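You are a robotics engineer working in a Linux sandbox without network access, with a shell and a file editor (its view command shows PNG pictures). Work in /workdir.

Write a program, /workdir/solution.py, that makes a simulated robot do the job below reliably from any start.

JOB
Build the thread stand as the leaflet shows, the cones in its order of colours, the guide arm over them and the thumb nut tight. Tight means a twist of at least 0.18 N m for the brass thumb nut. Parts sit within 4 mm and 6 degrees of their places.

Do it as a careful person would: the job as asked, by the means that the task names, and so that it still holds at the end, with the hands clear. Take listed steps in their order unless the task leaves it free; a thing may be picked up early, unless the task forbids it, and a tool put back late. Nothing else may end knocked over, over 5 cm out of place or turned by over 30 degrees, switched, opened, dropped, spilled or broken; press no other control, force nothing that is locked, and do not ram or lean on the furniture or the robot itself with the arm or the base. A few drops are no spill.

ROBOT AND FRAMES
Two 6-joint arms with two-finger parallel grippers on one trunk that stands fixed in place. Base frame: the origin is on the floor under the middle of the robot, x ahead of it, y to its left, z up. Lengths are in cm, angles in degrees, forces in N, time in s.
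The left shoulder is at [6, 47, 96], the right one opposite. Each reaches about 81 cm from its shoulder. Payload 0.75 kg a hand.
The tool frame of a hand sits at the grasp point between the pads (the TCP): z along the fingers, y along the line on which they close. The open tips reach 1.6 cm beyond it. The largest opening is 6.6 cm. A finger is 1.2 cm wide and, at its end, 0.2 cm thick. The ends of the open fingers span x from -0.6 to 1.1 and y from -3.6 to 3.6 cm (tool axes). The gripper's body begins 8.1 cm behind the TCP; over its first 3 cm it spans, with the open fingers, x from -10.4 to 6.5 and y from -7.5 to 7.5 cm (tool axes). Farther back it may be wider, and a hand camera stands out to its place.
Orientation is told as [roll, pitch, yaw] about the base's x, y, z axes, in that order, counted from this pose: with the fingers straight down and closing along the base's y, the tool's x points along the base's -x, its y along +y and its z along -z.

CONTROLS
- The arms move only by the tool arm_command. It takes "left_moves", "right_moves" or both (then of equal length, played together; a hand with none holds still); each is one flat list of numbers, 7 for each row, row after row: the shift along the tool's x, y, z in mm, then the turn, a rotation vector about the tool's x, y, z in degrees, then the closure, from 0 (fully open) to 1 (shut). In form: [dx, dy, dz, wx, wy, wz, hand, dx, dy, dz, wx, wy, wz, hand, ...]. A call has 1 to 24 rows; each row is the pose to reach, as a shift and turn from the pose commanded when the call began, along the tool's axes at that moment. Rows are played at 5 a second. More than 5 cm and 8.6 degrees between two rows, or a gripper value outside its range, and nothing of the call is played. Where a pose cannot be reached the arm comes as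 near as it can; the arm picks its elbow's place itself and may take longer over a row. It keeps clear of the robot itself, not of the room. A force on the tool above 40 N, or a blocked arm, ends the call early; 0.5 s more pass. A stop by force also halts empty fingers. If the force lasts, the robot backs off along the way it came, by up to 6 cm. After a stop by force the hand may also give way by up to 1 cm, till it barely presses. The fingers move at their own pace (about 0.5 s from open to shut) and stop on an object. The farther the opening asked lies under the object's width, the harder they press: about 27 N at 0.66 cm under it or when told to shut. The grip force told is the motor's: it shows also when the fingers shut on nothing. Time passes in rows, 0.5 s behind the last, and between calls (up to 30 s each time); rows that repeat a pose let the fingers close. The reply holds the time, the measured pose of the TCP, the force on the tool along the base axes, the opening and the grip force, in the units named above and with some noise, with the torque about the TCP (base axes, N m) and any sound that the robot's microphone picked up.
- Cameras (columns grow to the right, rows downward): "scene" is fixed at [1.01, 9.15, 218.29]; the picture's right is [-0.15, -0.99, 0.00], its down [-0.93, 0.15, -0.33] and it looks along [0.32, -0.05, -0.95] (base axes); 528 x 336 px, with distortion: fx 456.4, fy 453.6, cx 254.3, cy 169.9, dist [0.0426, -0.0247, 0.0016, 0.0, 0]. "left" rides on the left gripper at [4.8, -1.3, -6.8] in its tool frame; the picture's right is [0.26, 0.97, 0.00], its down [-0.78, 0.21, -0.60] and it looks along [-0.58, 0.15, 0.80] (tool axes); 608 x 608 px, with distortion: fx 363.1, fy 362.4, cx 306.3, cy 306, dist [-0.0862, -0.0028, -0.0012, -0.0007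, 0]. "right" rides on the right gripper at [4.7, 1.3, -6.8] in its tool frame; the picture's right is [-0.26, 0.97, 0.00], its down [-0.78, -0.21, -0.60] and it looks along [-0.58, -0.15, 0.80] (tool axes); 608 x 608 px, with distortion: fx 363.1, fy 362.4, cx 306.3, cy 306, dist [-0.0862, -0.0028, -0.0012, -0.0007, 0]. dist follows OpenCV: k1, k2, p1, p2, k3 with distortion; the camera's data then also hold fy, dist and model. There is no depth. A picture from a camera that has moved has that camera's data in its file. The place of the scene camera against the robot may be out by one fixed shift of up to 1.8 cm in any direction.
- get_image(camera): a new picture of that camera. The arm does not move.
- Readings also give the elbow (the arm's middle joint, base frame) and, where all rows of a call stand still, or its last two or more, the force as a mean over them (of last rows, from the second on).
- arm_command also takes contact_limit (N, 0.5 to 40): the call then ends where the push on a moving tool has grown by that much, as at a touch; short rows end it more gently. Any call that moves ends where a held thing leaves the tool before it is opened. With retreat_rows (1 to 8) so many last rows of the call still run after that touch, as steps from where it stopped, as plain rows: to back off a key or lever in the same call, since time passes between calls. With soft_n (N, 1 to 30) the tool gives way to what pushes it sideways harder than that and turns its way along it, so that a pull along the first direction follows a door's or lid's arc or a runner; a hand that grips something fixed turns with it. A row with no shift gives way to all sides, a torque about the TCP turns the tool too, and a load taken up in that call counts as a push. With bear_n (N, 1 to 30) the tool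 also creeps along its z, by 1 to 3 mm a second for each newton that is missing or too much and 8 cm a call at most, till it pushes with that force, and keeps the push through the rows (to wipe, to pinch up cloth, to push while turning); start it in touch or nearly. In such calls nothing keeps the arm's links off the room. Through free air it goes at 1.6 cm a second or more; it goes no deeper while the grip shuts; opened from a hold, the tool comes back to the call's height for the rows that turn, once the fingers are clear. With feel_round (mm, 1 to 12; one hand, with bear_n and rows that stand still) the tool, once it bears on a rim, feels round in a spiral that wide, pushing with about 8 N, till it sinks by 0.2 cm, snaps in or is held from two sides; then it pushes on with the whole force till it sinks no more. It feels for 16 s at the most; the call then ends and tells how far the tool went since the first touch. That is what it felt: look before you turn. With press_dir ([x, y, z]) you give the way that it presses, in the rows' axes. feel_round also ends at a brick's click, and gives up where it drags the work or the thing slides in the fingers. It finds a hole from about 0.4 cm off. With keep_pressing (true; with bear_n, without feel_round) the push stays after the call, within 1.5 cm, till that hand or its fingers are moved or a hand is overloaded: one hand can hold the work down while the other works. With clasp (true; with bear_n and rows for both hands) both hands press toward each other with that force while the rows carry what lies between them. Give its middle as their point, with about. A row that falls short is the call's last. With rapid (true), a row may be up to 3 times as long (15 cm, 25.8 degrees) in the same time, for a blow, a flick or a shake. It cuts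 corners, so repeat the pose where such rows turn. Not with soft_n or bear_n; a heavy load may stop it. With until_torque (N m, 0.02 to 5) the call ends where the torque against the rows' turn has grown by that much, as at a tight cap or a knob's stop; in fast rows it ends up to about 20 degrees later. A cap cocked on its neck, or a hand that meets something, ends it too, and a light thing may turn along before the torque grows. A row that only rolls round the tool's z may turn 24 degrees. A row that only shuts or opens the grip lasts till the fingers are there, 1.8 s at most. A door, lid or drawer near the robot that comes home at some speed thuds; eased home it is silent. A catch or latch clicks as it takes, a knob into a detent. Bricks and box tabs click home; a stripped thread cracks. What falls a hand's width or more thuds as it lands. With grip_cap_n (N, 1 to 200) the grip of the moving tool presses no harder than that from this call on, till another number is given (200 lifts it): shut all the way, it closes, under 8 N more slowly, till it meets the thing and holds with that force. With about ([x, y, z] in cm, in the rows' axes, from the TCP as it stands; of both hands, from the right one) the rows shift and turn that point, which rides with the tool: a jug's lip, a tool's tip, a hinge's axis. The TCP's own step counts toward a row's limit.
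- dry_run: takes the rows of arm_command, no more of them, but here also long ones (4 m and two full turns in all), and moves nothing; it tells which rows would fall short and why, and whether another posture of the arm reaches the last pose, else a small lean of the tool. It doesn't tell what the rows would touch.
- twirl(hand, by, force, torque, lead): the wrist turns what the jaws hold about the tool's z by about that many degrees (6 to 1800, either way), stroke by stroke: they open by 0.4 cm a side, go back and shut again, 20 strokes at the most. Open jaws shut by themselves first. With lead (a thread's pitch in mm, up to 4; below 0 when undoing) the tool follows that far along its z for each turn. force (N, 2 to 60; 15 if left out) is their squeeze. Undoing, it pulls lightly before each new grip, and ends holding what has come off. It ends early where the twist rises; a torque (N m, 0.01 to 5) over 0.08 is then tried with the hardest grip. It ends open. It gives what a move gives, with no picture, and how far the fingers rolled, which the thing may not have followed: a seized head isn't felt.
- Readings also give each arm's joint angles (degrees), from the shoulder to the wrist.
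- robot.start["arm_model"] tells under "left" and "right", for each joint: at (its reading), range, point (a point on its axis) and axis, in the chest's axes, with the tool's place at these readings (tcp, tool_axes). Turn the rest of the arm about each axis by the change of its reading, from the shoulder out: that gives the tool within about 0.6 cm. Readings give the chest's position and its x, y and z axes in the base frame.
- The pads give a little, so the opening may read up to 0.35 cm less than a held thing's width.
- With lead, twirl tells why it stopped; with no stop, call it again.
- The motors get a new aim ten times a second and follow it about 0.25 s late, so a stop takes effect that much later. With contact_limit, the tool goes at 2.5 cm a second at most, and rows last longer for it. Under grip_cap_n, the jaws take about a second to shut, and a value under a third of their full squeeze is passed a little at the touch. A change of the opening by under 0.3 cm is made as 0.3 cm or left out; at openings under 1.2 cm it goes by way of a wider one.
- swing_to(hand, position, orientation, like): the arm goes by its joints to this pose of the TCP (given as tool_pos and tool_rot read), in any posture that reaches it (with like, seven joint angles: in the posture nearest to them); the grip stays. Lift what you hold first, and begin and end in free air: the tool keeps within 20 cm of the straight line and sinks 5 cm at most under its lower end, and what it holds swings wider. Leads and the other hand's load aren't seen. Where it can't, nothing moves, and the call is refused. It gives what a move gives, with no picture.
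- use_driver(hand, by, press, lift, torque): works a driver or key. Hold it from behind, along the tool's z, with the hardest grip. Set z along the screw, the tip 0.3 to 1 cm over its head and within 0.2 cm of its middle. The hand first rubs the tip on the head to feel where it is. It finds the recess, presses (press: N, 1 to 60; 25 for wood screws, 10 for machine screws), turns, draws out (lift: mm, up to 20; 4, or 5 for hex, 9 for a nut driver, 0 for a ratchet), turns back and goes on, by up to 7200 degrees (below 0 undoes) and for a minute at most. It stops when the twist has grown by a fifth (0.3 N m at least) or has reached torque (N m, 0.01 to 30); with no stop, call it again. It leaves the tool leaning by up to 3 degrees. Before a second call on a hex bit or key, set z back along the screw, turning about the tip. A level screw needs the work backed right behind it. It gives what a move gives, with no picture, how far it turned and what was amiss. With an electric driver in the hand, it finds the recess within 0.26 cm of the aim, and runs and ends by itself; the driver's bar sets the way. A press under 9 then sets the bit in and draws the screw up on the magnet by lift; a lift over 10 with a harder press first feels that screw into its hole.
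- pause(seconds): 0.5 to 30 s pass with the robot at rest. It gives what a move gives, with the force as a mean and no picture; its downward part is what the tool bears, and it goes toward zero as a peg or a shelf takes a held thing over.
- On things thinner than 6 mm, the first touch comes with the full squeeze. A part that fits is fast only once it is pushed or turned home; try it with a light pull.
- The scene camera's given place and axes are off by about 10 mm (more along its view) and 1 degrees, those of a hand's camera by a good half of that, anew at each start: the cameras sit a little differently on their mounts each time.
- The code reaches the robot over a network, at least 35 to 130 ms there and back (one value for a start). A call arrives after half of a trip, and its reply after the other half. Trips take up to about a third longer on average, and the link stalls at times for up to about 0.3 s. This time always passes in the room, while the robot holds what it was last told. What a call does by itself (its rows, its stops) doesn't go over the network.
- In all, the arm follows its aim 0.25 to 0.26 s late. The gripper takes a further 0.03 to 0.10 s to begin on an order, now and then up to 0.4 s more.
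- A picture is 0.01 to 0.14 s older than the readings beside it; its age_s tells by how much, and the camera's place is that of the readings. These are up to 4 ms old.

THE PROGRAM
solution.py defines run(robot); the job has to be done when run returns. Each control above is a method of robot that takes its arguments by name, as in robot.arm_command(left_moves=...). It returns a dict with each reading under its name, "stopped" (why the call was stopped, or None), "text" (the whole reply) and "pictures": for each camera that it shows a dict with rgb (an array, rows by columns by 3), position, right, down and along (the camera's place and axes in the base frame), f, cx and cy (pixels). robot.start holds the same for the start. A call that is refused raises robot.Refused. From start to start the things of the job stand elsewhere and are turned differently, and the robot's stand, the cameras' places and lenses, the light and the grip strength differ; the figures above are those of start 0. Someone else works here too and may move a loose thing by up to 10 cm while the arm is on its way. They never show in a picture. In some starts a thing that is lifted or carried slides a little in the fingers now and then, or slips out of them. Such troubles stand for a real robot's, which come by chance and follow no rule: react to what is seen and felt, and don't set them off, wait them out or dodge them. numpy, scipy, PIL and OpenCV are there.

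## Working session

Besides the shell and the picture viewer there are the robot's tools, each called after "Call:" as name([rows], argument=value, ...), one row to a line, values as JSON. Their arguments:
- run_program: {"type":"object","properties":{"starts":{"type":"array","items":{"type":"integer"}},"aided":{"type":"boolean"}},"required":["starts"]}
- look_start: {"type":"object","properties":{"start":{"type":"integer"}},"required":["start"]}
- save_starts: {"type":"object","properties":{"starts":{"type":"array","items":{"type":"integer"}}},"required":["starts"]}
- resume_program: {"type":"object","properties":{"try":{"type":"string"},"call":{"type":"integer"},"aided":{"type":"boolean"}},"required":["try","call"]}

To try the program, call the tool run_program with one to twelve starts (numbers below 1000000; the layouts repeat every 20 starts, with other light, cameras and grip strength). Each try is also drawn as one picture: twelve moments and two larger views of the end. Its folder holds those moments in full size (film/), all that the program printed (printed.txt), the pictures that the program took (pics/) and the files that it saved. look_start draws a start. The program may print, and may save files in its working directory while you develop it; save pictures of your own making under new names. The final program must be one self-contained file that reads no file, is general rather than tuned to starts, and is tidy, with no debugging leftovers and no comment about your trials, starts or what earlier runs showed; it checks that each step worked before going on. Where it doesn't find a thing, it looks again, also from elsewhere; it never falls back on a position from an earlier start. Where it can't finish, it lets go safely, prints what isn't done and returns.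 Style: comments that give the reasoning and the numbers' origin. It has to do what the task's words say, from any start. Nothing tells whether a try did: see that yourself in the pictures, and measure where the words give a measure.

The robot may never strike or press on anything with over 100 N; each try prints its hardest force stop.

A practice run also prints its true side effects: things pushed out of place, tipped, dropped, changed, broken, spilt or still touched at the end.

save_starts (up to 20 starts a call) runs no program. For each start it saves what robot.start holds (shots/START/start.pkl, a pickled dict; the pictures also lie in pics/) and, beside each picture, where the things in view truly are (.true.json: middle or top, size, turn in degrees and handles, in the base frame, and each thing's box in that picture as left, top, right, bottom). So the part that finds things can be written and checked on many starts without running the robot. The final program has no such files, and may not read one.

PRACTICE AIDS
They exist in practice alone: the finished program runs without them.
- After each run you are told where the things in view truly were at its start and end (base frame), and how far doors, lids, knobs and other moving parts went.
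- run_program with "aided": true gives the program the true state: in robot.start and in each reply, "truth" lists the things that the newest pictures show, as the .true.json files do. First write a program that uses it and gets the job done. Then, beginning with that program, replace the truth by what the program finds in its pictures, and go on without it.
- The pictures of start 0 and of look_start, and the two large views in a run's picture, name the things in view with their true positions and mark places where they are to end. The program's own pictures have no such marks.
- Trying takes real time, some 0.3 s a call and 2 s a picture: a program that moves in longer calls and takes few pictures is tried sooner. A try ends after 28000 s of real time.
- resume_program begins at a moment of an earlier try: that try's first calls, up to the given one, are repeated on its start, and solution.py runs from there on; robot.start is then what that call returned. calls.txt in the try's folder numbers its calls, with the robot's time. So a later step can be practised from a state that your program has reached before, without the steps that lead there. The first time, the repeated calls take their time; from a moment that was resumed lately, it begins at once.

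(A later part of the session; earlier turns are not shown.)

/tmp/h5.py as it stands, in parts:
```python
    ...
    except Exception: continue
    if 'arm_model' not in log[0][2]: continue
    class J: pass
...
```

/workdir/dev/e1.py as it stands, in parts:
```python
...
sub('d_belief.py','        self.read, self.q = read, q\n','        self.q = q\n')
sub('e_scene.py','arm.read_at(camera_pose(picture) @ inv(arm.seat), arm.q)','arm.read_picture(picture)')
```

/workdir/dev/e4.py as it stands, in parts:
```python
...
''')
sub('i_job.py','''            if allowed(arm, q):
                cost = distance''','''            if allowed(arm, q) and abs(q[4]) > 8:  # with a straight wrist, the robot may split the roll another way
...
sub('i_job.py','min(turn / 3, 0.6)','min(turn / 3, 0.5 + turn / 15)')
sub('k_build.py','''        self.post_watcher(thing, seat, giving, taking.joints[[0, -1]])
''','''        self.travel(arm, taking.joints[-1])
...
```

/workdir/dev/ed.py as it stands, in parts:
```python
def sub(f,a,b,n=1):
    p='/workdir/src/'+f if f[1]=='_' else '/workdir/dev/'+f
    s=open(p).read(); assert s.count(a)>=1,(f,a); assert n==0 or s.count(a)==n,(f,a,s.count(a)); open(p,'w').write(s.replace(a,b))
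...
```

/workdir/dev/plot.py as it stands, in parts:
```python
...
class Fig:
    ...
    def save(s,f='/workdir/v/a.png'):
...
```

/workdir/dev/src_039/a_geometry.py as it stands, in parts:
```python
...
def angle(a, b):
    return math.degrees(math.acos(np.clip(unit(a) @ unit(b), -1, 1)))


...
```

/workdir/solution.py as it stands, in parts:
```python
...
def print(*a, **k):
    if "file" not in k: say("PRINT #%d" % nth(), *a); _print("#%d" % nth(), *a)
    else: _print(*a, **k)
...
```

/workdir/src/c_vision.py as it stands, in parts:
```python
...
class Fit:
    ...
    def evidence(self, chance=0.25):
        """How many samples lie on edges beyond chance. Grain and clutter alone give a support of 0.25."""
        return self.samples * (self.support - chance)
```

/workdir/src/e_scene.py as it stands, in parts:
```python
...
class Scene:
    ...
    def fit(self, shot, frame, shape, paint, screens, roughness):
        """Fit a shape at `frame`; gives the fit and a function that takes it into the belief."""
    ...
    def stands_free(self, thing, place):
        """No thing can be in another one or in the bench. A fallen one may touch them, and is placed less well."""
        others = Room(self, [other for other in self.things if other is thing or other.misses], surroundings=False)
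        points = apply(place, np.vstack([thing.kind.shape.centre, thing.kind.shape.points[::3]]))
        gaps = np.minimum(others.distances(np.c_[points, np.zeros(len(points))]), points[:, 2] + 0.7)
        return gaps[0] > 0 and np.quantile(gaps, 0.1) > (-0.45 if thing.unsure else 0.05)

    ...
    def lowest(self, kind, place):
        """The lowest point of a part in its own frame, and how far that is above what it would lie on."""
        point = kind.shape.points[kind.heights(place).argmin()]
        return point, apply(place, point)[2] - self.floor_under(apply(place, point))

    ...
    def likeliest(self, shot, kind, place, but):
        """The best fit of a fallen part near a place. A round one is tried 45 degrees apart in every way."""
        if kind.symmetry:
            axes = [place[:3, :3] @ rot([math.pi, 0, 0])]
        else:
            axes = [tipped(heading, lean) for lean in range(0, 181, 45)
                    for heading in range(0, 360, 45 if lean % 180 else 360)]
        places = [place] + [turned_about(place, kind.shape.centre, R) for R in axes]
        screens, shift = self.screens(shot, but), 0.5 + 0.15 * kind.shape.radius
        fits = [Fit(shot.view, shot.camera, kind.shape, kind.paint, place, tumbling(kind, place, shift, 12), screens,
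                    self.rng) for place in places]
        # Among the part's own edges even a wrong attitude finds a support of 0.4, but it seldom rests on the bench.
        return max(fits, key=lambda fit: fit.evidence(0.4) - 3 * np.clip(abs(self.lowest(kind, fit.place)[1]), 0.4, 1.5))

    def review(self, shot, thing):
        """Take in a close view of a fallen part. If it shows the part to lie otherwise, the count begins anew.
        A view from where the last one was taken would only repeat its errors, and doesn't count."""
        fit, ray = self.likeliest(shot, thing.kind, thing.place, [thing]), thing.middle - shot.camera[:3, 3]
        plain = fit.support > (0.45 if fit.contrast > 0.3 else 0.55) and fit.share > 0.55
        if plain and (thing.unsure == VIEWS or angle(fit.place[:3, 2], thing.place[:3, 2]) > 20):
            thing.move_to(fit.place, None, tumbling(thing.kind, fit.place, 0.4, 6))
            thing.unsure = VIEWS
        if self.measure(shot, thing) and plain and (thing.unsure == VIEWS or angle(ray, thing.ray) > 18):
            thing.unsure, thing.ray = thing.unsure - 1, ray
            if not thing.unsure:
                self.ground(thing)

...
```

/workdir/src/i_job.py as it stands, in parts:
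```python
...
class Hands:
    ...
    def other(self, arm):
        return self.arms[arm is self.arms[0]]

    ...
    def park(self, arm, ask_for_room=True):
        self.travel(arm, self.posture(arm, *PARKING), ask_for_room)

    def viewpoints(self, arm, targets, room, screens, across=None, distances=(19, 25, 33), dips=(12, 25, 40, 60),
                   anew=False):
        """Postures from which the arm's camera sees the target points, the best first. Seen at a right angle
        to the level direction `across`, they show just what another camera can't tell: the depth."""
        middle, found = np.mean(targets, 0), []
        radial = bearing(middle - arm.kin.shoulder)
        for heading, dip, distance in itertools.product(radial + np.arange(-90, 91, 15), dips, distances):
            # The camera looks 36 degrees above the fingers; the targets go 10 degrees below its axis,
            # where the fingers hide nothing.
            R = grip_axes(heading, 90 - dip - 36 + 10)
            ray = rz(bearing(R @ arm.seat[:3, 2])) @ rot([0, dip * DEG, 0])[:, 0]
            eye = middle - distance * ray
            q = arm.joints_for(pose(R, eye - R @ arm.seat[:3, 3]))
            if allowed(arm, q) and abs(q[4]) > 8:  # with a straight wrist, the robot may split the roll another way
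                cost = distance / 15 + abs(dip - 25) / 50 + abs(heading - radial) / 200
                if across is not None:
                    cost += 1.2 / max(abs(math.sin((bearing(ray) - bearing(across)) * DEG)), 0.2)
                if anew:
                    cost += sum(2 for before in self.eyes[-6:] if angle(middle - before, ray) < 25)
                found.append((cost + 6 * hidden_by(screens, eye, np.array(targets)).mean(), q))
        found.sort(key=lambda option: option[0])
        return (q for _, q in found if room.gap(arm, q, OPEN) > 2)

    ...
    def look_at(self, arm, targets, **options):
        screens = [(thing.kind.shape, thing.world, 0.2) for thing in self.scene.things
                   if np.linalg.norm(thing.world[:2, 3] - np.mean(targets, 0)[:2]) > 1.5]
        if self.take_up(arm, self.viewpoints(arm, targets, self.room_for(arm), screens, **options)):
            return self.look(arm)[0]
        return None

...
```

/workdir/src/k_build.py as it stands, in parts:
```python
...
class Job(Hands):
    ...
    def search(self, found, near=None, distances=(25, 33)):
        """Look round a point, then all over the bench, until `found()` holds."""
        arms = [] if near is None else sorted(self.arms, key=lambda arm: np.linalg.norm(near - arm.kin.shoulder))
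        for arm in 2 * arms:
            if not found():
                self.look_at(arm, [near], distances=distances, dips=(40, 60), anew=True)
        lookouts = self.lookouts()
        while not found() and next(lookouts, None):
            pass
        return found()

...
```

View /workdir/runs/040_start206/film.png

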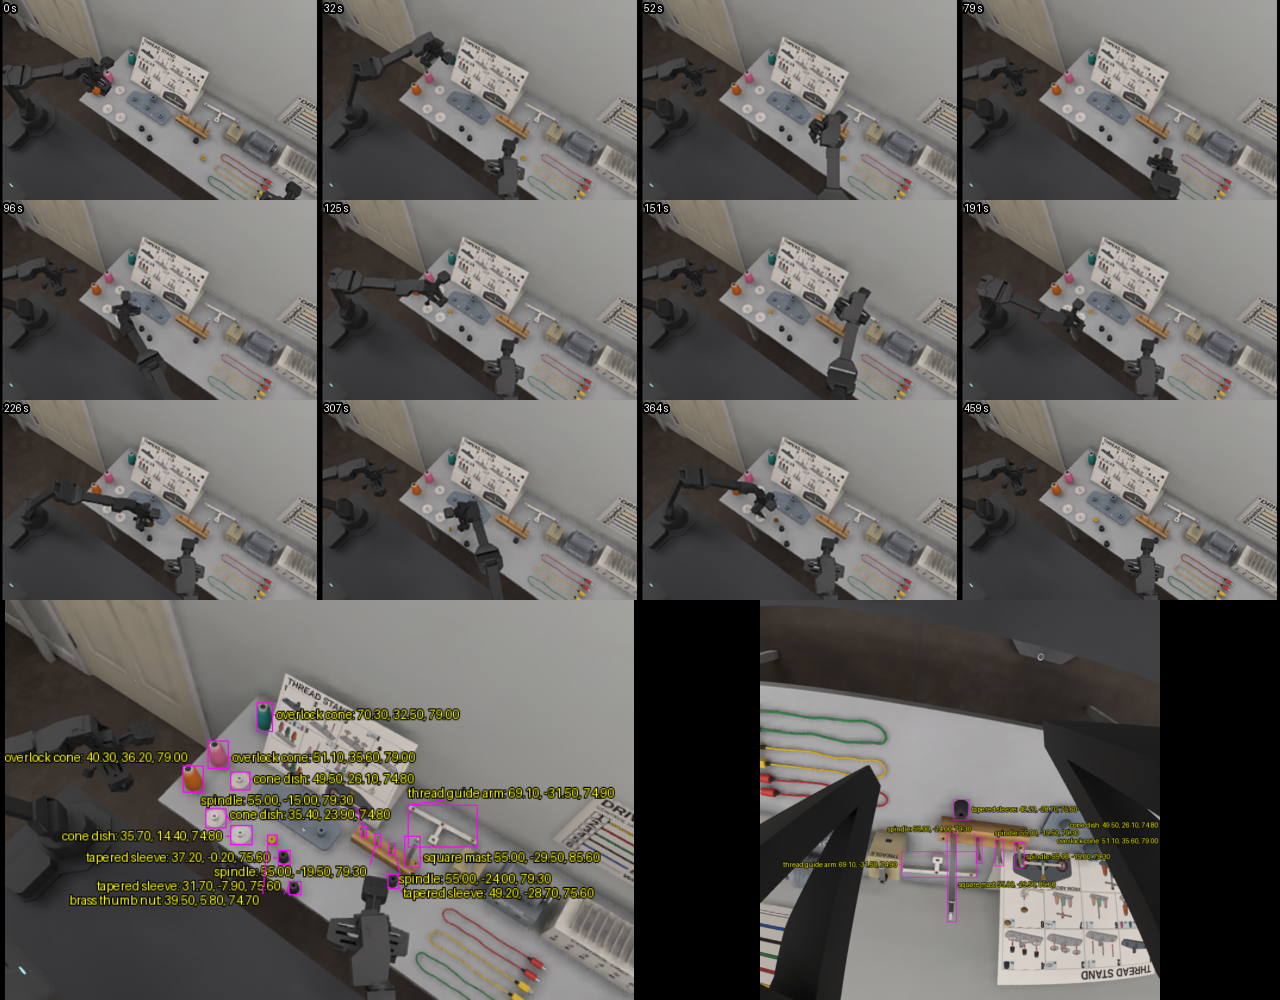

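```bash
cd /workdir/dev; sed -i "s/if 'arm_model' not in log\[0\]\[2\]: continue/if 'arm_model' not in log[0][2] or 'left' not in (log[0][2].get('pictures') or {}): continue/" /tmp/h5.py; ./py /tmp/h5.py
```

```text
5286
(0, 6) ['18.5', '12.0', '7.0', '3.5', '4.5', '6.8', '99.0']
(6, 12) ['18.5', '13.5', '7.2', '4.3', '3.3', '1.4', '99.0']
(12, 20) ['20.3', '14.3', '7.8', '5.5', '2.9', '5.5', '21.1']
(20, 30) ['99.0', '13.6', '8.3', '4.9', '2.6', '4.3', '16.9']
(30, 40) ['99.0', '10.5', '4.8', '2.2', '2.3', '2.9', '10.9']
040_start206 187 left [ 70.  41.  87. -40.  54. -55.] [ 69.  41.  89. -39.  52. -54.] [14.4  24.22 40.6   4.2 ] it found no way there; nothing moved
```

```bash
cd /workdir; cat > /tmp/e.py <<'EOF'
from ed import *
sub('k_build.py','''            if not found():
                self.look_at(arm, [near], distances=distances, dips=(40, 60), anew=True)
''','''            if not found():
                self.park(self.other(arm))
                self.look_at(arm, [near], distances=distances, dips=(40, 60), anew=True)
''')
sub('i_job.py','''                    cost += sum(2 for before in self.eyes[-6:] if angle(middle - before, ray) < 25)
''','''                    cost += sum(4 / age for age, before in enumerate(self.eyes[:-5:-1], 1)
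                                if angle(middle - before, ray) < 25)
''')
sub('i_job.py','''        to the level direction `across`, they show just what another camera can't tell: the depth."""''','''        to the level direction `across`, they show just what another camera can't tell: the depth.
        With `anew`, the directions of the latest views are shunned."""''')
sub('e_scene.py','''        plain = fit.support > (0.45 if fit.contrast > 0.3 else 0.55) and fit.share > 0.55
''','''        plain = fit.support > (0.45 if fit.contrast > 0.3 else 0.55) and fit.share > 0.55
        plain = plain and self.stands_free(thing, fit.place)
''')
EOF
cd dev; ./py /tmp/e.py; awk 'length>120{print FILENAME": "FNR}' ../src/*.py; cat m0.py; cat sm.sh; grep -n "Moved\|MOVED\|TROUBLE" ../runs/040_start20[0367]/dbg.txt | grep -v "thum\|slipped" | cut -c1-150 | head -30
```

```text
../src/e_scene.py: 273

#!/bin/bash
# summary of a batch: troubles and counts
for d in /workdir/runs/$1_*; do f=$d/dbg.txt; echo "== $(basename $d) stirs $(grep -c '  STIR' $f) lineups $(grep -c '  LINEUP' $f) takes $(grep -c '^TAKE' $f) jumps $(grep -c '^JUMP' $f) refused $(grep -c '^REFUSED' $f) $(tail -1 $f | cut -c1-60)"; grep -E "^(STOPPED|LOSE|MOVED|CRASH|SOUND)" $f | cut -c1-150 | head -${2:-6}; done
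../runs/040_start200/dbg.txt:108:MOVED slee5 [45.39  0.02 -0.01] [48.64 -0.63  0.  ]
../runs/040_start203/dbg.txt:72:MOVED slee7 [44.31 10.63  0.  ] [44.86  9.98  1.7 ]
../runs/040_start203/dbg.txt:76:MOVED slee7 [44.87  9.99  1.69] [44.92  9.93  1.6 ]
../runs/040_start203/dbg.txt:126:MOVED slee7 [44.84  9.95  1.7 ] [44.69 10.06  1.81]
../runs/040_start203/dbg.txt:157:MOVED slee7 [47.24 11.1   1.51] [46.45  9.98  1.75]
../runs/040_start203/dbg.txt:192:MOVED slee7 [45.9  12.06 -0.01] [45.66 12.1  -0.12]
../runs/040_start203/dbg.txt:223:MOVED slee12 [45.57 -7.26  0.  ] [ 38.94 -12.4    3.43]
../runs/040_start203/dbg.txt:227:MOVED slee12 [ 38.94 -12.4    3.43] [ 39.02 -12.47   3.36]
../runs/040_start203/dbg.txt:263:MOVED slee12 [ 44.83 -11.8    1.48] [ 44.99 -11.79   1.81]
../runs/040_start203/dbg.txt:296:MOVED slee12 [ 45.59 -13.47   0.09] [ 45.73 -13.33  -0.08]
../runs/040_start203/dbg.txt:326:MOVED slee6 [44.23  0.08  0.  ] [45.01  9.7   1.75]
../runs/040_start203/dbg.txt:335:MOVED slee6 [45.02  9.7   1.67] [44.93  9.78  1.8 ]
../runs/040_start203/dbg.txt:381:MOVED slee6 [45.02  9.69  1.69] [44.96  9.68  1.72]
../runs/040_start203/dbg.txt:411:MOVED slee6 [44.46  7.59  1.52] [44.49  7.53  1.71]
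../runs/040_start203/dbg.txt:446:MOVED slee6 [39.59 -3.53  0.32] [40.04 -4.31 -0.07]
../runs/040_start203/dbg.txt:481:MOVED slee6 [43.74  5.1  -0.  ] [43.74  5.18 -0.03]
../runs/040_start206/dbg.txt:199:MOVED slee6 [35.51 -7.12 -0.  ] [31.95 -7.86 -0.  ]
../runs/040_start206/dbg.txt:271:TROUBLE in swing 176 Refusal swing_to was refused: it found no way there; nothing moved
../runs/040_start206/dbg.txt:277:TROUBLE in swing 177 Refusal swing_to was refused: it found no way there; nothing moved
../runs/040_start207/dbg.txt:124:MOVED slee4 [32.84 -4.82 -0.  ] [35.07  2.62 -0.  ]
```

```bash
cd /workdir; cat > /tmp/e.py <<'EOF'
from ed import *
sub('e_scene.py','''        return max(fits, key=lambda fit: fit.evidence(0.4) - 3 * np.clip(abs(self.lowest(kind, fit.place)[1]), 0.4, 1.5))
''','''        afloat = {fit: np.clip(abs(self.lowest(kind, fit.place)[1]), 0.4, 1.5) for fit in fits}
        return max(fits, key=lambda fit: fit.evidence(0.4) - 3 * afloat[fit])
''')
EOF
cd dev; ./py /tmp/e.py; awk 'length>120{print FILENAME": "FNR}' ../src/*.py; cp -r ../src src_041; ./mk.sh m0; df -h /workdir | tail -1
```

```text
/dev/vda        252G   15G   67G  18% /
```

Call:
run_program(starts=[210,211,212,213,214,215,216,217,218,219])

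```text
start 210: the program ran to its end; ended at 1368 s after 864 calls; force stops 0; side effects: none; picture: runs/041_start210/film.png
truly, at the start (base frame, cm): spindle middle [50.0, -20.0, 79.3], turned -90.0 degrees; cone dish middle [33.4, 18.4, 74.8], turned -72.0 degrees; tapered sleeve middle [31.1, 9.4, 75.6], turned -80.0 degrees; overlock cone middle [42.3, 30.3, 79.0], turned -91.0 degrees; spindle middle [50.0, -24.5, 79.3], turned -90.0 degrees; cone dish middle [50.0, 29.0, 74.8], turned -88.0 degrees; tapered sleeve middle [41.1, 19.4, 75.6], turned 50.0 degrees; overlock cone middle [64.3, 31.3, 79.0], turned 112.0 degrees; spindle middle [50.0, -29.0, 79.3], turned -90.0 degrees; cone dish middle [50.0, 20.6, 74.8], turned -93.0 degrees; tapered sleeve middle [34.6, -9.3, 75.6], turned -93.0 degrees; overlock cone middle [33.7, 29.4, 79.0], turned -101.0 degrees; square mast middle [50.0, -34.5, 85.6], turned -90.0 degrees; thread guide arm middle [33.3, -28.2, 74.9], turned 70.0 degrees; brass thumb nut middle [59.0, -21.5, 74.7], turned -91.0 degrees; thread stand leaflet middle [64.7, 4.0, 87.3], turned -90.0 degrees
truly, at the end (base frame, cm): cone dish middle [44.6, 0.0, 78.0], turned -75.0 degrees; overlock cone middle [44.5, 9.5, 82.5], turned -111.0 degrees; cone dish middle [44.5, -9.5, 78.0], turned -8.0 degrees; overlock cone middle [44.5, 0.0, 82.5], turned 93.0 degrees; cone dish middle [44.5, 9.5, 78.0], turned -111.0 degrees; overlock cone middle [44.4, -9.5, 82.5], turned -99.0 degrees; square mast middle [50.4, 0.0, 86.0], turned 0.0 degrees; thread guide arm middle [47.5, 0.0, 94.9], turned -91.0 degrees; brass thumb nut middle [50.3, 0.0, 96.5], turned -128.0 degrees
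truly, parts that move: light switch rocker turns from -7 (shut) to 7 (open) degrees: 7 at the start, 7 to 7 on the way, 7 at the end
#857 the thumb nut holds a twist of 0.29 N m
#864 the thread stand is built

start 211: the program ran to its end; ended at 1421 s after 912 calls; force stops 0; side effects: none; picture: runs/041_start211/film.png
truly, at the start (base frame, cm): spindle middle [50.0, -25.0, 79.3], turned -90.0 degrees; cone dish middle [31.2, 14.5, 74.8], turned -107.0 degrees; tapered sleeve middle [33.1, 29.8, 75.6], turned 13.0 degrees; overlock cone middle [44.2, 23.6, 79.0], turned 5.0 degrees; spindle middle [50.0, -29.5, 79.3], turned -90.0 degrees; cone dish middle [42.4, 15.1, 74.8], turned 87.0 degrees; tapered sleeve middle [34.7, -6.6, 75.6], turned -177.0 degrees; overlock cone middle [61.7, 25.6, 79.0], turned 166.0 degrees; spindle middle [50.0, -34.0, 79.3], turned -90.0 degrees; cone dish middle [32.5, 1.8, 74.8], turned -34.0 degrees; tapered sleeve middle [29.0, -20.1, 75.6], turned 19.0 degrees; overlock cone middle [35.3, 23.3, 79.0], turned -83.0 degrees; square mast middle [50.0, -39.5, 85.6], turned -90.0 degrees; thread guide arm middle [40.2, -30.3, 74.9], turned 101.0 degrees; brass thumb nut middle [30.9, -30.2, 74.7], turned 107.0 degrees; thread stand leaflet middle [64.2, -2.5, 87.3], turned -89.0 degrees
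truly, at the end (base frame, cm): cone dish middle [44.5, 4.4, 78.0], turned -103.0 degrees; overlock cone middle [44.6, 4.5, 82.5], turned -12.0 degrees; cone dish middle [44.5, -5.1, 78.0], turned 0.0 degrees; overlock cone middle [44.6, -5.2, 82.5], turned 133.0 degrees; cone dish middle [44.5, -14.6, 78.0], turned -55.0 degrees; overlock cone middle [44.6, -14.4, 82.5], turned -77.0 degrees; square mast middle [50.4, -5.0, 86.0], turned -91.0 degrees; thread guide arm middle [47.6, -4.9, 94.9], turned -92.0 degrees; brass thumb nut middle [50.4, -5.0, 96.5], turned 55.0 degrees
truly, parts that move: light switch rocker turns from -7 (shut) to 7 (open) degrees: 7 at the start, 7 to 7 on the way, 7 at the end
#905 the thumb nut holds a twist of 0.35 N m
#912 the thread stand is built

start 212: the program ran to its end; ended at 1419 s after 938 calls; force stops 0; side effects: none; picture: runs/041_start212/film.png
truly, at the start (base frame, cm): spindle middle [55.0, -20.0, 79.3], turned -90.0 degrees; cone dish middle [37.3, 20.0, 74.8], turned 33.0 degrees; tapered sleeve middle [41.0, -10.6, 75.6], turned -104.0 degrees; overlock cone middle [58.7, 30.8, 79.0], turned -77.0 degrees; spindle middle [55.0, -24.5, 79.3], turned -90.0 degrees; cone dish middle [46.2, 20.8, 74.8], turned -93.0 degrees; tapered sleeve middle [32.7, -1.8, 75.6], turned -14.0 degrees; overlock cone middle [39.9, 8.9, 79.0], turned -177.0 degrees; spindle middle [55.0, -29.0, 79.3], turned -90.0 degrees; cone dish middle [55.4, 22.7, 74.8], turned -96.0 degrees; tapered sleeve middle [63.5, -23.1, 75.6], turned -122.0 degrees; overlock cone middle [35.8, 30.1, 79.0], turned -96.0 degrees; square mast middle [55.0, -34.5, 85.6], turned -90.0 degrees; thread guide arm middle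 [37.3, -25.8, 74.9], turned -100.0 degrees; brass thumb nut middle [42.1, -1.8, 74.7], turned -6.0 degrees; thread stand leaflet middle [69.7, 4.0, 87.3], turned -90.0 degrees
truly, at the end (base frame, cm): cone dish middle [49.5, 9.5, 78.0], turned 30.0 degrees; overlock cone middle [49.6, 9.5, 82.5], turned -98.0 degrees; cone dish middle [49.5, 0.0, 78.0], turned -108.0 degrees; overlock cone middle [49.6, -0.1, 82.5], turned -175.0 degrees; cone dish middle [49.5, -9.6, 78.0], turned -96.0 degrees; overlock cone middle [49.5, -9.6, 82.5], turned -93.0 degrees; square mast middle [55.4, 0.0, 86.0], turned -90.0 degrees; thread guide arm middle [52.6, 0.1, 94.9], turned -91.0 degrees; brass thumb nut middle [55.3, 0.0, 96.5], turned -78.0 degrees
#428 the cone isn't where it was
#931 the thumb nut holds a twist of 0.28 N m
#938 the thread stand is built

start 213: the program ran to its end; ended at 1358 s after 914 calls; force stops 0; side effects: none; picture: runs/041_start213/film.png
truly, at the start (base frame, cm): spindle middle [50.0, -20.0, 79.3], turned -90.0 degrees; cone dish middle [32.3, 18.9, 74.8], turned -110.0 degrees; tapered sleeve middle [33.2, -10.7, 75.6], turned -5.0 degrees; overlock cone middle [45.8, 29.9, 79.0], turned -46.0 degrees; spindle middle [50.0, -24.5, 79.3], turned -90.0 degrees; cone dish middle [42.4, 19.2, 74.8], turned -98.0 degrees; tapered sleeve middle [51.2, -15.7, 75.6], turned -65.0 degrees; overlock cone middle [55.1, 30.9, 79.0], turned -98.0 degrees; spindle middle [50.0, -29.0, 79.3], turned -90.0 degrees; cone dish middle [50.7, 18.9, 74.8], turned -87.0 degrees; tapered sleeve middle [56.6, -23.9, 75.6], turned -29.0 degrees; overlock cone middle [32.6, 29.3, 79.0], turned 144.0 degrees; square mast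 middle [50.0, -34.5, 85.6], turned -90.0 degrees; thread guide arm middle [34.6, -27.4, 74.9], turned 72.0 degrees; brass thumb nut middle [31.4, -1.7, 74.7], turned 148.0 degrees; thread stand leaflet middle [64.7, 4.0, 87.3], turned -90.0 degrees
truly, at the end (base frame, cm): cone dish middle [44.5, 0.0, 78.0], turned -115.0 degrees; overlock cone middle [44.5, 9.5, 82.5], turned -67.0 degrees; cone dish middle [44.5, 9.5, 78.0], turned -106.0 degrees; overlock cone middle [44.6, 0.0, 82.5], turned -130.0 degrees; cone dish middle [44.6, -9.5, 78.0], turned -172.0 degrees; overlock cone middle [44.7, -9.6, 82.5], turned 147.0 degrees; square mast middle [50.5, 0.0, 86.0], turned -1.0 degrees; thread guide arm middle [47.7, 0.1, 94.9], turned -92.0 degrees; brass thumb nut middle [50.4, 0.0, 96.5], turned 109.0 degrees
#907 the thumb nut holds a twist of 0.41 N m
#914 the thread stand is built

start 214: the program ran to its end; ended at 1467 s after 972 calls; force stops 0; side effects: none; picture: runs/041_start214/film.png
truly, at the start (base frame, cm): spindle middle [50.0, -15.0, 79.3], turned -90.0 degrees; cone dish middle [29.4, 16.6, 74.8], turned 91.0 degrees; tapered sleeve middle [31.4, 7.7, 75.6], turned 132.0 degrees; overlock cone middle [37.7, 17.0, 79.0], turned 99.0 degrees; spindle middle [50.0, -19.5, 79.3], turned -90.0 degrees; cone dish middle [41.6, 27.0, 74.8], turned -93.0 degrees; tapered sleeve middle [32.7, -0.3, 75.6], turned -67.0 degrees; overlock cone middle [45.8, 35.5, 79.0], turned -102.0 degrees; spindle middle [50.0, -24.0, 79.3], turned -90.0 degrees; cone dish middle [49.8, 26.2, 74.8], turned -94.0 degrees; tapered sleeve middle [29.1, 23.3, 75.6], turned -108.0 degrees; overlock cone middle [34.2, 30.3, 79.0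], turned 0.0 degrees; square mast middle [50.0, -29.5, 85.6], turned -90.0 degrees; thread guide arm middle [35.6, -33.6, 74.9], turned 64.0 degrees; brass thumb nut middle [33.2, -5.7, 74.7], turned -2.0 degrees; thread stand leaflet middle [64.7, 9.0, 87.3], turned -90.0 degrees
truly, at the end (base frame, cm): cone dish middle [44.5, 14.5, 78.0], turned 73.0 degrees; overlock cone middle [44.5, 14.4, 82.5], turned 103.0 degrees; cone dish middle [44.5, 5.0, 78.0], turned -173.0 degrees; overlock cone middle [44.4, 4.9, 82.5], turned -134.0 degrees; cone dish middle [44.6, -4.5, 78.0], turned -170.0 degrees; overlock cone middle [44.7, -4.5, 82.5], turned -71.0 degrees; square mast middle [50.4, 5.0, 86.0], turned -1.0 degrees; thread guide arm middle [47.6, 5.0, 94.9], turned -91.0 degrees; brass thumb nut middle [50.4, 5.0, 96.5], turned -5.0 degrees
#43 the spindle slipped out of the right hand
#384 the cone isn't where it was
#965 the thumb nut holds a twist of 0.37 N m
#972 the thread stand is built

start 215: the program ran to its end; ended at 1296 s after 864 calls; force stops 0; side effects: none; picture: runs/041_start215/film.png
truly, at the start (base frame, cm): spindle middle [55.0, -30.0, 79.3], turned -90.0 degrees; cone dish middle [35.1, 11.4, 74.8], turned -86.0 degrees; tapered sleeve middle [47.4, 20.2, 75.6], turned 80.0 degrees; overlock cone middle [68.7, 25.0, 79.0], turned 49.0 degrees; spindle middle [55.0, -34.5, 79.3], turned -90.0 degrees; cone dish middle [47.4, 12.6, 74.8], turned -103.0 degrees; tapered sleeve middle [39.9, 0.0, 75.6], turned -153.0 degrees; overlock cone middle [59.6, 21.8, 79.0], turned -87.0 degrees; spindle middle [55.0, -39.0, 79.3], turned -90.0 degrees; cone dish middle [55.6, 14.1, 74.8], turned -92.0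 degrees; tapered sleeve middle [38.8, -14.4, 75.6], turned 178.0 degrees; overlock cone middle [37.1, 20.2, 79.0], turned -153.0 degrees; square mast middle [55.0, -44.5, 85.6], turned -90.0 degrees; thread guide arm middle [45.5, -40.4, 74.9], turned -85.0 degrees; brass thumb nut middle [35.6, -29.5, 74.7], turned 99.0 degrees; thread stand leaflet middle [69.7, -6.0, 87.3], turned -90.0 degrees
truly, at the end (base frame, cm): cone dish middle [49.6, -19.5, 78.0], turned -119.0 degrees; overlock cone middle [49.5, -0.5, 82.5], turned 21.0 degrees; cone dish middle [49.5, -10.1, 78.0], turned -164.0 degrees; overlock cone middle [49.6, -9.9, 82.5], turned -89.0 degrees; cone dish middle [49.5, -0.5, 78.0], turned -131.0 degrees; overlock cone middle [49.6, -19.5, 82.5], turned -160.0 degrees; square mast middle [55.4, -10.0, 86.0], turned -90.0 degrees; thread guide arm middle [52.5, -9.9, 94.9], turned -91.0 degrees; brass thumb nut middle [55.3, -10.0, 96.5], turned -170.0 degrees
truly, parts that move: light switch rocker turns from -7 (shut) to 7 (open) degrees: 7 at the start, 7 to 7 on the way, 7 at the end
#857 the thumb nut holds a twist of 0.33 N m
#864 the thread stand is built

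start 216: the program ran to its end; ended at 1383 s after 895 calls; force stops 0; side effects: none; picture: runs/041_start216/film.png
truly, at the start (base frame, cm): spindle middle [50.0, -15.0, 79.3], turned -90.0 degrees; cone dish middle [30.9, 28.1, 74.8], turned -106.0 degrees; tapered sleeve middle [30.1, 13.7, 75.6], turned -57.0 degrees; overlock cone middle [44.8, 35.9, 79.0], turned -150.0 degrees; spindle middle [50.0, -19.5, 79.3], turned -90.0 degrees; cone dish middle [40.8, 23.4, 74.8], turned -117.0 degrees; tapered sleeve middle [35.2, -11.0, 75.6], turned 148.0 degrees; overlock cone middle [63.1, 35.5, 79.0], turned -78.0 degrees; spindle middle [50.0, -24.0, 79.3], turned -90.0 degrees; cone dish middle [50.4, 26.7, 74.8], turned -87.0 degrees; tapered sleeve middle [38.0, 3.6, 75.6], turned -26.0 degrees; overlock cone middle [35.6, 39.2, 79.0], turned 152.0 degrees; square mast middle [50.0, -29.5, 85.6], turned -90.0 degrees; thread guide arm middle [37.9, -28.8, 74.9], turned 100.0 degrees; brass thumb nut middle [33.5, -3.2, 74.7], turned -99.0 degrees; thread stand leaflet middle [64.7, 9.0, 87.3], turned -90.0 degrees
truly, at the end (base frame, cm): cone dish middle [44.5, 14.5, 78.0], turned -108.0 degrees; overlock cone middle [44.5, 14.5, 82.5], turned -174.0 degrees; cone dish middle [44.5, -4.6, 78.0], turned -162.0 degrees; overlock cone middle [44.5, 4.9, 82.5], turned -114.0 degrees; cone dish middle [44.5, 4.9, 78.0], turned -97.0 degrees; overlock cone middle [44.7, -4.7, 82.5], turned 77.0 degrees; square mast middle [50.5, 5.0, 86.0], turned -1.0 degrees; thread guide arm middle [47.7, 5.1, 94.9], turned -92.0 degrees; brass thumb nut middle [50.4, 5.0, 96.5], turned -105.0 degrees
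#320 the sleeve isn't where it was
#888 the thumb nut holds a twist of 0.29 N m
#895 the thread stand is built

start 217: the program ran to its end; ended at 1406 s after 881 calls; force stops 0; side effects: none; picture: runs/041_start217/film.png
truly, at the start (base frame, cm): spindle middle [50.0, -20.0, 79.3], turned -90.0 degrees; cone dish middle [32.8, 25.0, 74.8], turned -97.0 degrees; tapered sleeve middle [34.6, -14.3, 75.6], turned -94.0 degrees; overlock cone middle [37.4, 12.3, 79.0], turned -94.0 degrees; spindle middle [50.0, -24.5, 79.3], turned -90.0 degrees; cone dish middle [42.2, 30.0, 74.8], turned 177.0 degrees; tapered sleeve middle [31.4, 2.8, 75.6], turned -52.0 degrees; overlock cone middle [66.5, 31.0, 79.0], turned -145.0 degrees; spindle middle [50.0, -29.0, 79.3], turned -90.0 degrees; cone dish middle [52.9, 30.9, 74.8], turned 93.0 degrees; tapered sleeve middle [30.2, 9.9, 75.6], turned -34.0 degrees; overlock cone middle [48.3, 20.7, 79.0], turned 111.0 degrees; square mast middle [50.0, -34.5, 85.6], turned -90.0 degrees; thread guide arm middle [36.6, -25.5, 74.9], turned 179.0 degrees; brass thumb nut middle [33.2, -8.5, 74.7], turned -24.0 degrees; thread stand leaflet middle [64.4, 2.3, 87.3], turned -92.0 degrees
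truly, at the end (base frame, cm): cone dish middle [44.5, 9.5, 78.0], turned -102.0 degrees; overlock cone middle [44.6, 9.6, 82.5], turned -90.0 degrees; cone dish middle [44.5, 0.0, 78.0], turned 152.0 degrees; overlock cone middle [44.5, 0.1, 82.5], turned -169.0 degrees; cone dish middle [44.6, -9.5, 78.0], turned 97.0 degrees; overlock cone middle [44.5, -9.6, 82.5], turned 124.0 degrees; square mast middle [50.5, 0.0, 86.0], turned -1.0 degrees; thread guide arm middle [47.7, 0.0, 94.9], turned -91.0 degrees; brass thumb nut middle [50.4, 0.0, 96.5], turned -34.0 degrees
truly, parts that move: light switch rocker turns from -7 (shut) to 7 (open) degrees: 7 at the start, 7 to 7 on the way, 7 at the end
#105 the spindle slipped out of the right hand
#874 the thumb nut holds a twist of 0.38 N m
#881 the thread stand is built

start 218: the program ran to its end; ended at 1359 s after 846 calls; force stops 0; side effects: none; picture: runs/041_start218/film.png
truly, at the start (base frame, cm): spindle middle [50.0, -20.0, 79.3], turned -90.0 degrees; cone dish middle [28.6, 18.6, 74.8], turned 35.0 degrees; tapered sleeve middle [30.9, 10.3, 75.6], turned 146.0 degrees; overlock cone middle [39.8, 35.0, 79.0], turned 114.0 degrees; spindle middle [50.0, -24.5, 79.3], turned -90.0 degrees; cone dish middle [37.9, 19.0, 74.8], turned 8.0 degrees; tapered sleeve middle [32.2, 3.0, 75.6], turned -148.0 degrees; overlock cone middle [48.3, 30.7, 79.0], turned -81.0 degrees; spindle middle [50.0, -29.0, 79.3], turned -90.0 degrees; cone dish middle [49.5, 18.7, 74.8], turned -90.0 degrees; tapered sleeve middle [57.7, -27.2, 75.6], turned -173.0 degrees; overlock cone middle [30.9, 29.9, 79.0], turned -157.0 degrees; square mast middle [50.0, -34.5, 85.6], turned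 -90.0 degrees; thread guide arm middle [37.5, -34.5, 74.9], turned 53.0 degrees; brass thumb nut middle [35.0, -4.2, 74.7], turned -124.0 degrees; thread stand leaflet middle [64.7, 4.0, 87.3], turned -90.0 degrees
truly, at the end (base frame, cm): cone dish middle [44.5, -9.5, 78.0], turned 46.0 degrees; overlock cone middle [44.5, 9.7, 82.5], turned 90.0 degrees; cone dish middle [44.5, 0.0, 78.0], turned -1.0 degrees; overlock cone middle [44.5, 0.2, 82.5], turned -110.0 degrees; cone dish middle [44.5, 9.5, 78.0], turned -104.0 degrees; overlock cone middle [44.7, -9.5, 82.5], turned 157.0 degrees; square mast middle [50.4, 0.0, 86.0], turned 0.0 degrees; thread guide arm middle [47.5, 0.0, 94.9], turned -91.0 degrees; brass thumb nut middle [50.2, 0.0, 96.5], turned -126.0 degrees
truly, parts that move: light switch rocker turns from -7 (shut) to 7 (open) degrees: 7 at the start, 7 to 7 on the way, 7 at the end
#839 the thumb nut holds a twist of 0.27 N m
#846 the thread stand is built

start 219: the program ran to its end; ended at 1387 s after 869 calls; force stops 0; side effects: none; picture: runs/041_start219/film.png
truly, at the start (base frame, cm): spindle middle [55.0, -15.0, 79.3], turned -90.0 degrees; cone dish middle [39.5, 8.1, 74.8], turned -24.0 degrees; tapered sleeve middle [33.6, 22.1, 75.6], turned -118.0 degrees; overlock cone middle [49.5, 36.0, 79.0], turned 76.0 degrees; spindle middle [55.0, -19.5, 79.3], turned -90.0 degrees; cone dish middle [43.4, 26.1, 74.8], turned 159.0 degrees; tapered sleeve middle [38.7, -4.4, 75.6], turned -86.0 degrees; overlock cone middle [59.5, 35.6, 79.0], turned -104.0 degrees; spindle middle [55.0, -24.0, 79.3], turned -90.0 degrees; cone dish middle [53.2, 27.1, 74.8], turned -103.0 degrees; tapered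 sleeve middle [34.3, -14.9, 75.6], turned 170.0 degrees; overlock cone middle [36.3, 37.2, 79.0], turned 173.0 degrees; square mast middle [55.0, -29.5, 85.6], turned -90.0 degrees; thread guide arm middle [45.0, -27.5, 74.9], turned -85.0 degrees; brass thumb nut middle [36.4, -21.4, 74.7], turned 123.0 degrees; thread stand leaflet middle [69.7, 9.0, 87.3], turned -90.0 degrees
truly, at the end (base frame, cm): cone dish middle [49.6, -4.5, 78.0], turned -38.0 degrees; overlock cone middle [49.5, 14.6, 82.5], turned 53.0 degrees; cone dish middle [49.6, 5.0, 78.0], turned 146.0 degrees; overlock cone middle [49.6, 5.0, 82.5], turned -136.0 degrees; cone dish middle [49.5, 14.5, 78.0], turned -117.0 degrees; overlock cone middle [49.5, -4.5, 82.5], turned 117.0 degrees; square mast middle [55.4, 5.0, 86.0], turned -90.0 degrees; thread guide arm middle [52.6, 5.0, 94.9], turned -91.0 degrees; brass thumb nut middle [55.3, 5.0, 96.5], turned 120.0 degrees
truly, parts that move: light switch rocker turns from -7 (shut) to 7 (open) degrees: 7 at the start, 7 to 7 on the way, 7 at the end
#861 the thumb nut holds a twist of 0.32 N m
#869 the thread stand is built
```

```bash
cd /workdir; cat > dev/fin.py <<'EOF'
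"""Montage of the last look-over pictures of a batch. usage: fin.py TAG"""
import sys,glob,os
from PIL import Image,ImageDraw
ds=sorted(glob.glob('/workdir/runs/%s_start*'%sys.argv[1]))+sum([sorted(glob.glob('/workdir/runs/%s_start*'%t)) for t in sys.argv[2:]],[])
W=400; out=Image.new('RGB',(W*4,W*((len(ds)+3)//4)))
for i,d in enumerate(ds):
    fs=sorted([f for f in glob.glob(d+'/pics/*.png') if not os.path.basename(f).startswith('000')],key=lambda f:int(os.path.basename(f).split('_')[0]))
    im=Image.open(fs[-2]).convert('RGB').rotate(180).resize((W,W)); ImageDraw.Draw(im).text((4,4),d.split('start')[1],fill=(255,255,0))
    out.paste(im,(W*(i%4),W*(i//4)))
out.save('/workdir/v/a.png')
EOF
python dev/fin.py 041; dev/sm.sh 041 4; for s in 214 217; do grep -B9 -A12 "PRINT.*slipped" runs/041_start$s/dbg.txt | cut -c1-170; echo; done
```

```text
== 041_start210 stirs 0 lineups 16 takes 15 jumps 1 refused 0 END calls 864 pics 279 cpu 396 rss 223
STOPPED stopped in row 5 (right hand): the held thing left the tool; the commanded pose is now the measured one
== 041_start211 stirs 0 lineups 16 takes 15 jumps 0 refused 0 END calls 912 pics 287 cpu 402 rss 233
== 041_start212 stirs 0 lineups 16 takes 16 jumps 0 refused 0 END calls 938 pics 297 cpu 415 rss 234
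MOVED cone9 [58.46 31.38 -0.02] [48.75 31.23 -0.04]
MOVED cone9 [48.75 31.23 -0.04] [48.77 31.17 -0.12]
== 041_start213 stirs 2 lineups 17 takes 15 jumps 1 refused 0 END calls 914 pics 291 cpu 397 rss 229
== 041_start214 stirs 2 lineups 18 takes 17 jumps 1 refused 0 END calls 972 pics 318 cpu 444 rss 232
STOPPED stopped in row 6 (right hand): the held thing left the tool; the commanded pose is now the measured one
LOSE spin16 [ 50.41 -23.5    5.43]
MOVED spin16 [ 50.41 -23.5    0.  ] [ 50.46 -23.46   0.6 ]
MOVED cone2 [34.01 30.77 -0.01] [37.78 35.8   0.  ]
== 041_start215 stirs 0 lineups 16 takes 15 jumps 0 refused 0 END calls 864 pics 276 cpu 369 rss 224
== 041_start216 stirs 0 lineups 16 takes 16 jumps 1 refused 0 END calls 895 pics 291 cpu 422 rss 238
MOVED slee6 [38.38  3.21 -0.02] [31.65 10.18 -0.03]
MOVED slee6 [31.65 10.18 -0.03] [31.65 10.15 -0.08]
== 041_start217 stirs 0 lineups 16 takes 16 jumps 1 refused 0 END calls 881 pics 281 cpu 394 rss 234
STOPPED stopped in row 7 (right hand): the held thing left the tool; the commanded pose is now the measured one
LOSE spin15 [ 50.05 -24.45   5.61]
MOVED spin15 [ 50.05 -24.45   0.  ] [ 49.89 -24.32   0.6 ]
== 041_start218 stirs 0 lineups 16 takes 15 jumps 0 refused 0 END calls 846 pics 274 cpu 393 rss 240
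== 041_start219 stirs 0 lineups 16 takes 15 jumps 0 refused 0 END calls 869 pics 281 cpu 372 rss 235
   #36 open r 2.3 t80 F[2.1, 1.4, 3.0] M[-0.1, 0.04, -0.15] w2.24 g0
    o14 r 
   #38 line r z12.4 miss [0.01 0.02 0.06] [-0.04 -0.09  0.03] t83 F[1.1, 0.9, 3.4] M[-0.14, -0.05, -0.18] w2.24 g0
    o15 r 
   #40 line r z9.7 miss [ 0.08 -0.08 -0.05] [-0.03 -0.22 -0.01] t85 F[1.9, 1.5, 3.0] M[-0.17, -0.01, -0.18] w2.24 g0
    o16 r 
   #42 open r 0.0 t87 F[0.2, 1.4, 4.2] M[-0.1, 0.04, -0.11] w0.68 g33
STOPPED stopped in row 6 (right hand): the held thing left the tool; the commanded pose is now the measured one
TROUBLE in line 43 Slipped the spindle slipped out of the right hand
PRINT #43 the spindle slipped out of the right hand
   #43 open l 6.6 t89 F[0.7, -0.4, -1.1] M[-0.08, -0.1, 0.03] w6.61 g0
LOSE spin16 [ 50.41 -23.5    5.43]
MOVED spin16 [ 50.41 -23.5    0.  ] [ 50.46 -23.46   0.6 ]
   #44 open r 2.3 t91 F[-0.7, -0.5, 0.4] M[0.16, 0.0, 0.07] w2.32 g0
   #45 swing l [ 38. -29. 113.   5.  95.  11.] miss [-0.2  -0.1   0.03  0.24 -0.21  0.09]
   #46 swing r [ 46.  14. 116. -30.  40.  70.] miss [ 0.09 -0.16  0.26 -0.52 -0.23  0.41]
   #47 open r 6.6 t95 F[-2.1, -2.4, -0.3] M[0.04, 0.0, 0.02] w6.57 g0
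    o17 r +leaf1 0.66/0.99/2/4.8
   offset [0.01 0.02 0.44] lean 0.1 yaw 0.0 entry 3.60 height 0.60
TAKE #48 spin16 [ 50.45 -23.47   0.58] right tilt 43 heading -22 grip [0.  0.  8.2] cost 1.6 cpu 53
   #49 swing l [ 38. -29. 113.   5.  95.  11.] miss [ 0.02  0.01  0.12 -0.06 -0.07  0.39]
   #50 open r 2.3 t104 F[0.0, -0.9, -0.7] M[0.17, -0.01, 0.11] w2.28 g0

   #98 open r 2.3 t189 F[9.7, 4.5, -1.7] M[-0.03, -0.02, 0.02] w2.27 g0
    o44 r 
   #100 line r z12.4 miss [-0.02 -0.1  -0.07] [-0.31  0.17  0.08] t191 F[2.2, 0.7, 2.7] M[-0.15, 0.13, 0.05] w2.27 g0
    o45 r 
   #102 line r z9.8 miss [-0.11 -0.04 -0.09] [-0.16  0.05  0.1 ] t194 F[2.0, 1.2, 2.8] M[-0.01, 0.22, 0.0] w2.27 g0
    o46 r 
   #104 open r 0.0 t196 F[-2.4, 0.2, 4.9] M[0.1, 0.06, -0.01] w0.67 g33
STOPPED stopped in row 7 (right hand): the held thing left the tool; the commanded pose is now the measured one
TROUBLE in line 105 Slipped the spindle slipped out of the right hand
PRINT #105 the spindle slipped out of the right hand
   #105 open l 6.6 t198 F[0.6, -1.1, 1.1] M[0.01, -0.01, 0.0] w6.59 g0
LOSE spin15 [ 50.05 -24.45   5.61]
MOVED spin15 [ 50.05 -24.45   0.  ] [ 49.89 -24.32   0.6 ]
   #106 open r 2.3 t200 F[-0.5, -1.4, -0.2] M[-0.04, -0.07, -0.01] w2.30 g0
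   #107 swing l [ 39. -29. 114.   1.  93.  17.] miss [ 0.06 -0.08  0.19  0.04 -0.2   0.24]
   #108 swing r [ 46.  12. 118. -28.  37.  73.] miss [-0.04  0.15 -0.2   0.06  0.03 -0.21]
   #109 open r 6.6 t204 F[4.0, 4.0, -2.3] M[-0.06, 0.11, -0.04] w6.57 g0
    o47 r 
   offset [0.01 0.01 0.46] lean 0.2 yaw -0.0 entry 3.60 height 0.60
TAKE #110 spin15 [ 49.89 -24.32   0.58] right tilt 0 heading 40 grip [0.  0.  8.2] cost 0.1 cpu 97
   #111 swing l [ 39. -29. 114.   1.  93.  17.] miss [-0.06 -0.14  0.24 -0.12  0.02  0.02]
   #112 open r 2.3 t209 F[4.6, 4.6, -1.7] M[-0.06, 0.09, -0.03] w2.31 g0
```

View /workdir/v/a.png

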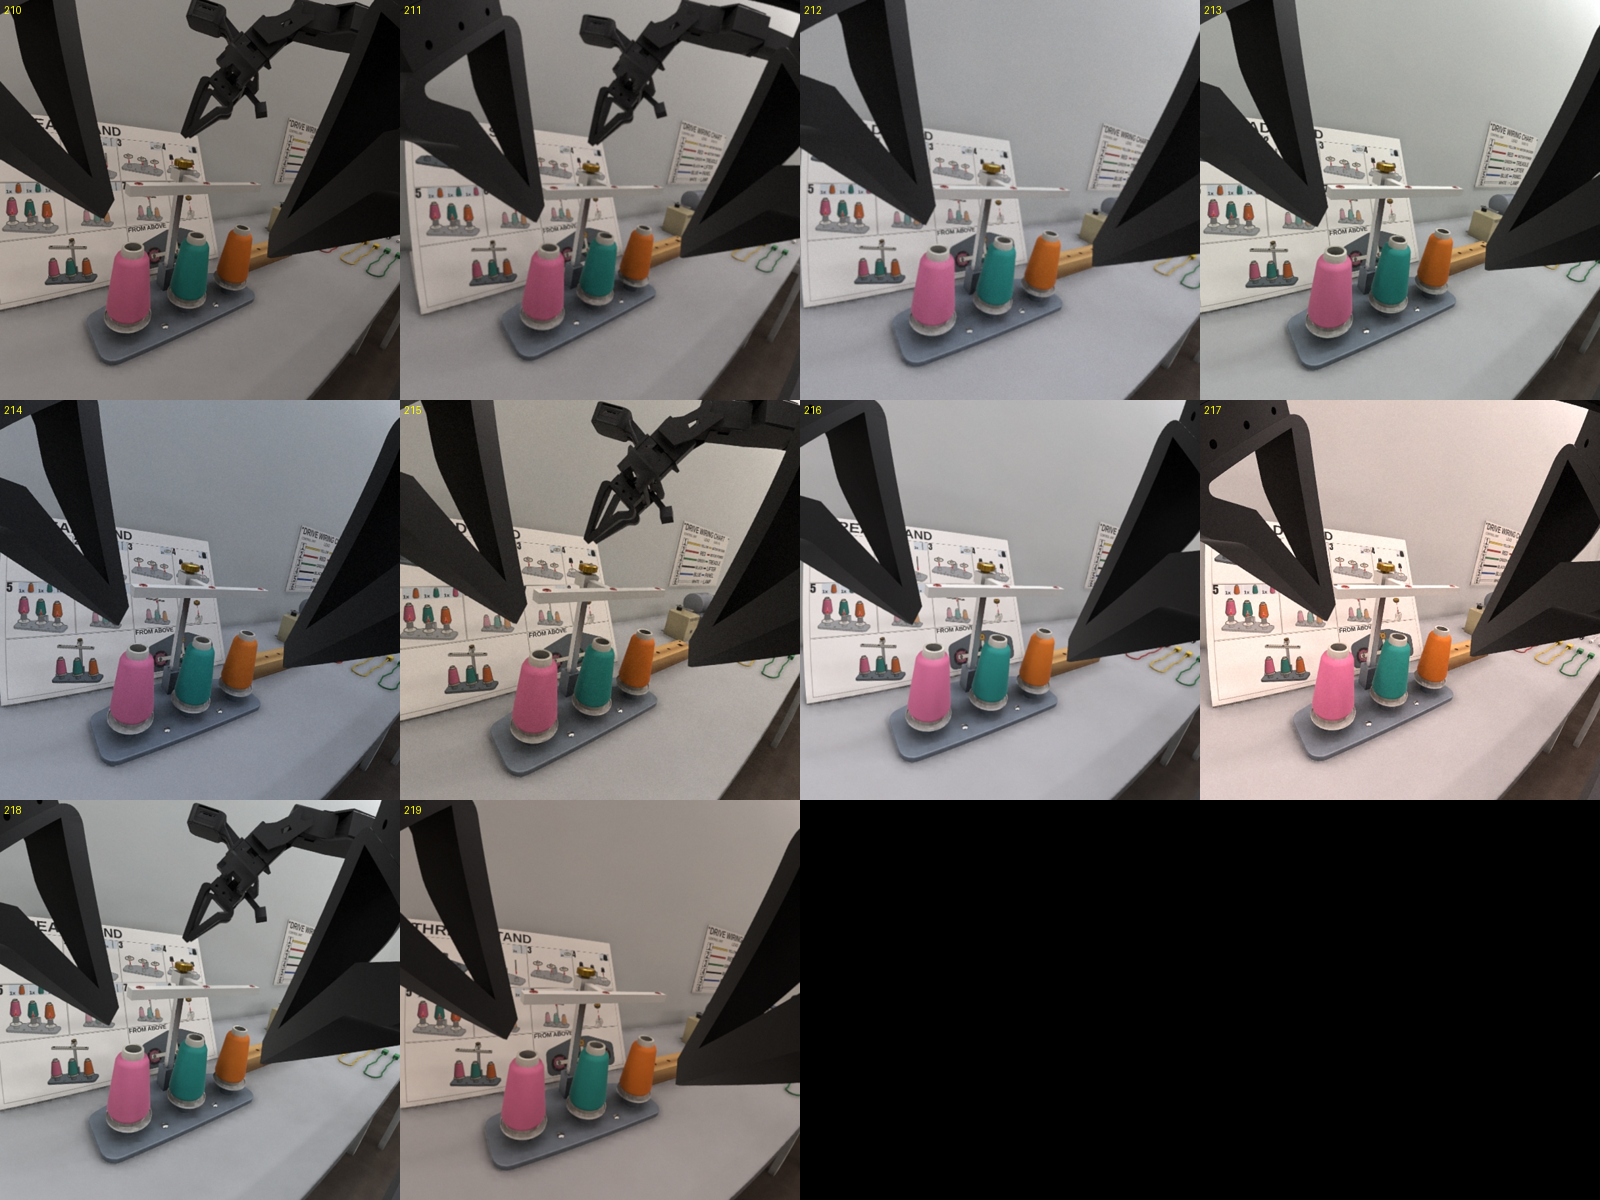

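```bash
cd /workdir; cat src/*.py > dev/clean_041.py; cp dev/clean_041.py solution.py; python - <<'EOF'
import glob,os,re
for f in sorted(glob.glob('/workdir/runs/*/dbg.txt')):
    L=open(f,errors='ignore').read().split('\n')
    for i,l in enumerate(L):
        if l.startswith('PRINT') and 'slipped' in l and not any(x.startswith('DROP') for x in L[max(i-8,0):i]):
            lose=[x for x in L[i:i+6] if x.startswith('LOSE')]
            tr=[x for x in L[max(i-4,0):i] if x.startswith('TROUBLE')]
            print(f.split('/')[3],l[:60],'|',tr[:1] and tr[0][:22],lose[:1])
EOF
grep -h "slipped" runs/032*/printed.txt; cat start0/pics/000_scene.true.json 2>/dev/null | head -c 600; ls shots | head -3
```

```text
017_start51 PRINT #118 the spindle slipped out of the right hand | TROUBLE in follow 118  ['LOSE spin14 [ 50.06 -24.74   5.1 ]']
039_start204 PRINT #431 the cone slipped out of the left hand | TROUBLE in swing 431 S ['LOSE cone11 [51.81 18.37  8.33]']
039_start206 PRINT #604 the guide arm slipped out of the left hand | TROUBLE in line 604 Sl ['LOSE guid13 [32.58 10.73  3.05]']
041_start214 PRINT #43 the spindle slipped out of the right hand | TROUBLE in line 43 Sli ['LOSE spin16 [ 50.41 -23.5    5.43]']
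041_start217 PRINT #105 the spindle slipped out of the right hand | TROUBLE in line 105 Sl ['LOSE spin15 [ 50.05 -24.45   5.61]']
the thumb nut slipped out of the right hand
the thumb nut slipped out of the right hand
the thumb nut slipped out of the right hand
the thumb nut slipped out of the right hand
the guide arm slipped out of the right hand
the thumb nut slipped out of the right hand
0
1
10
```

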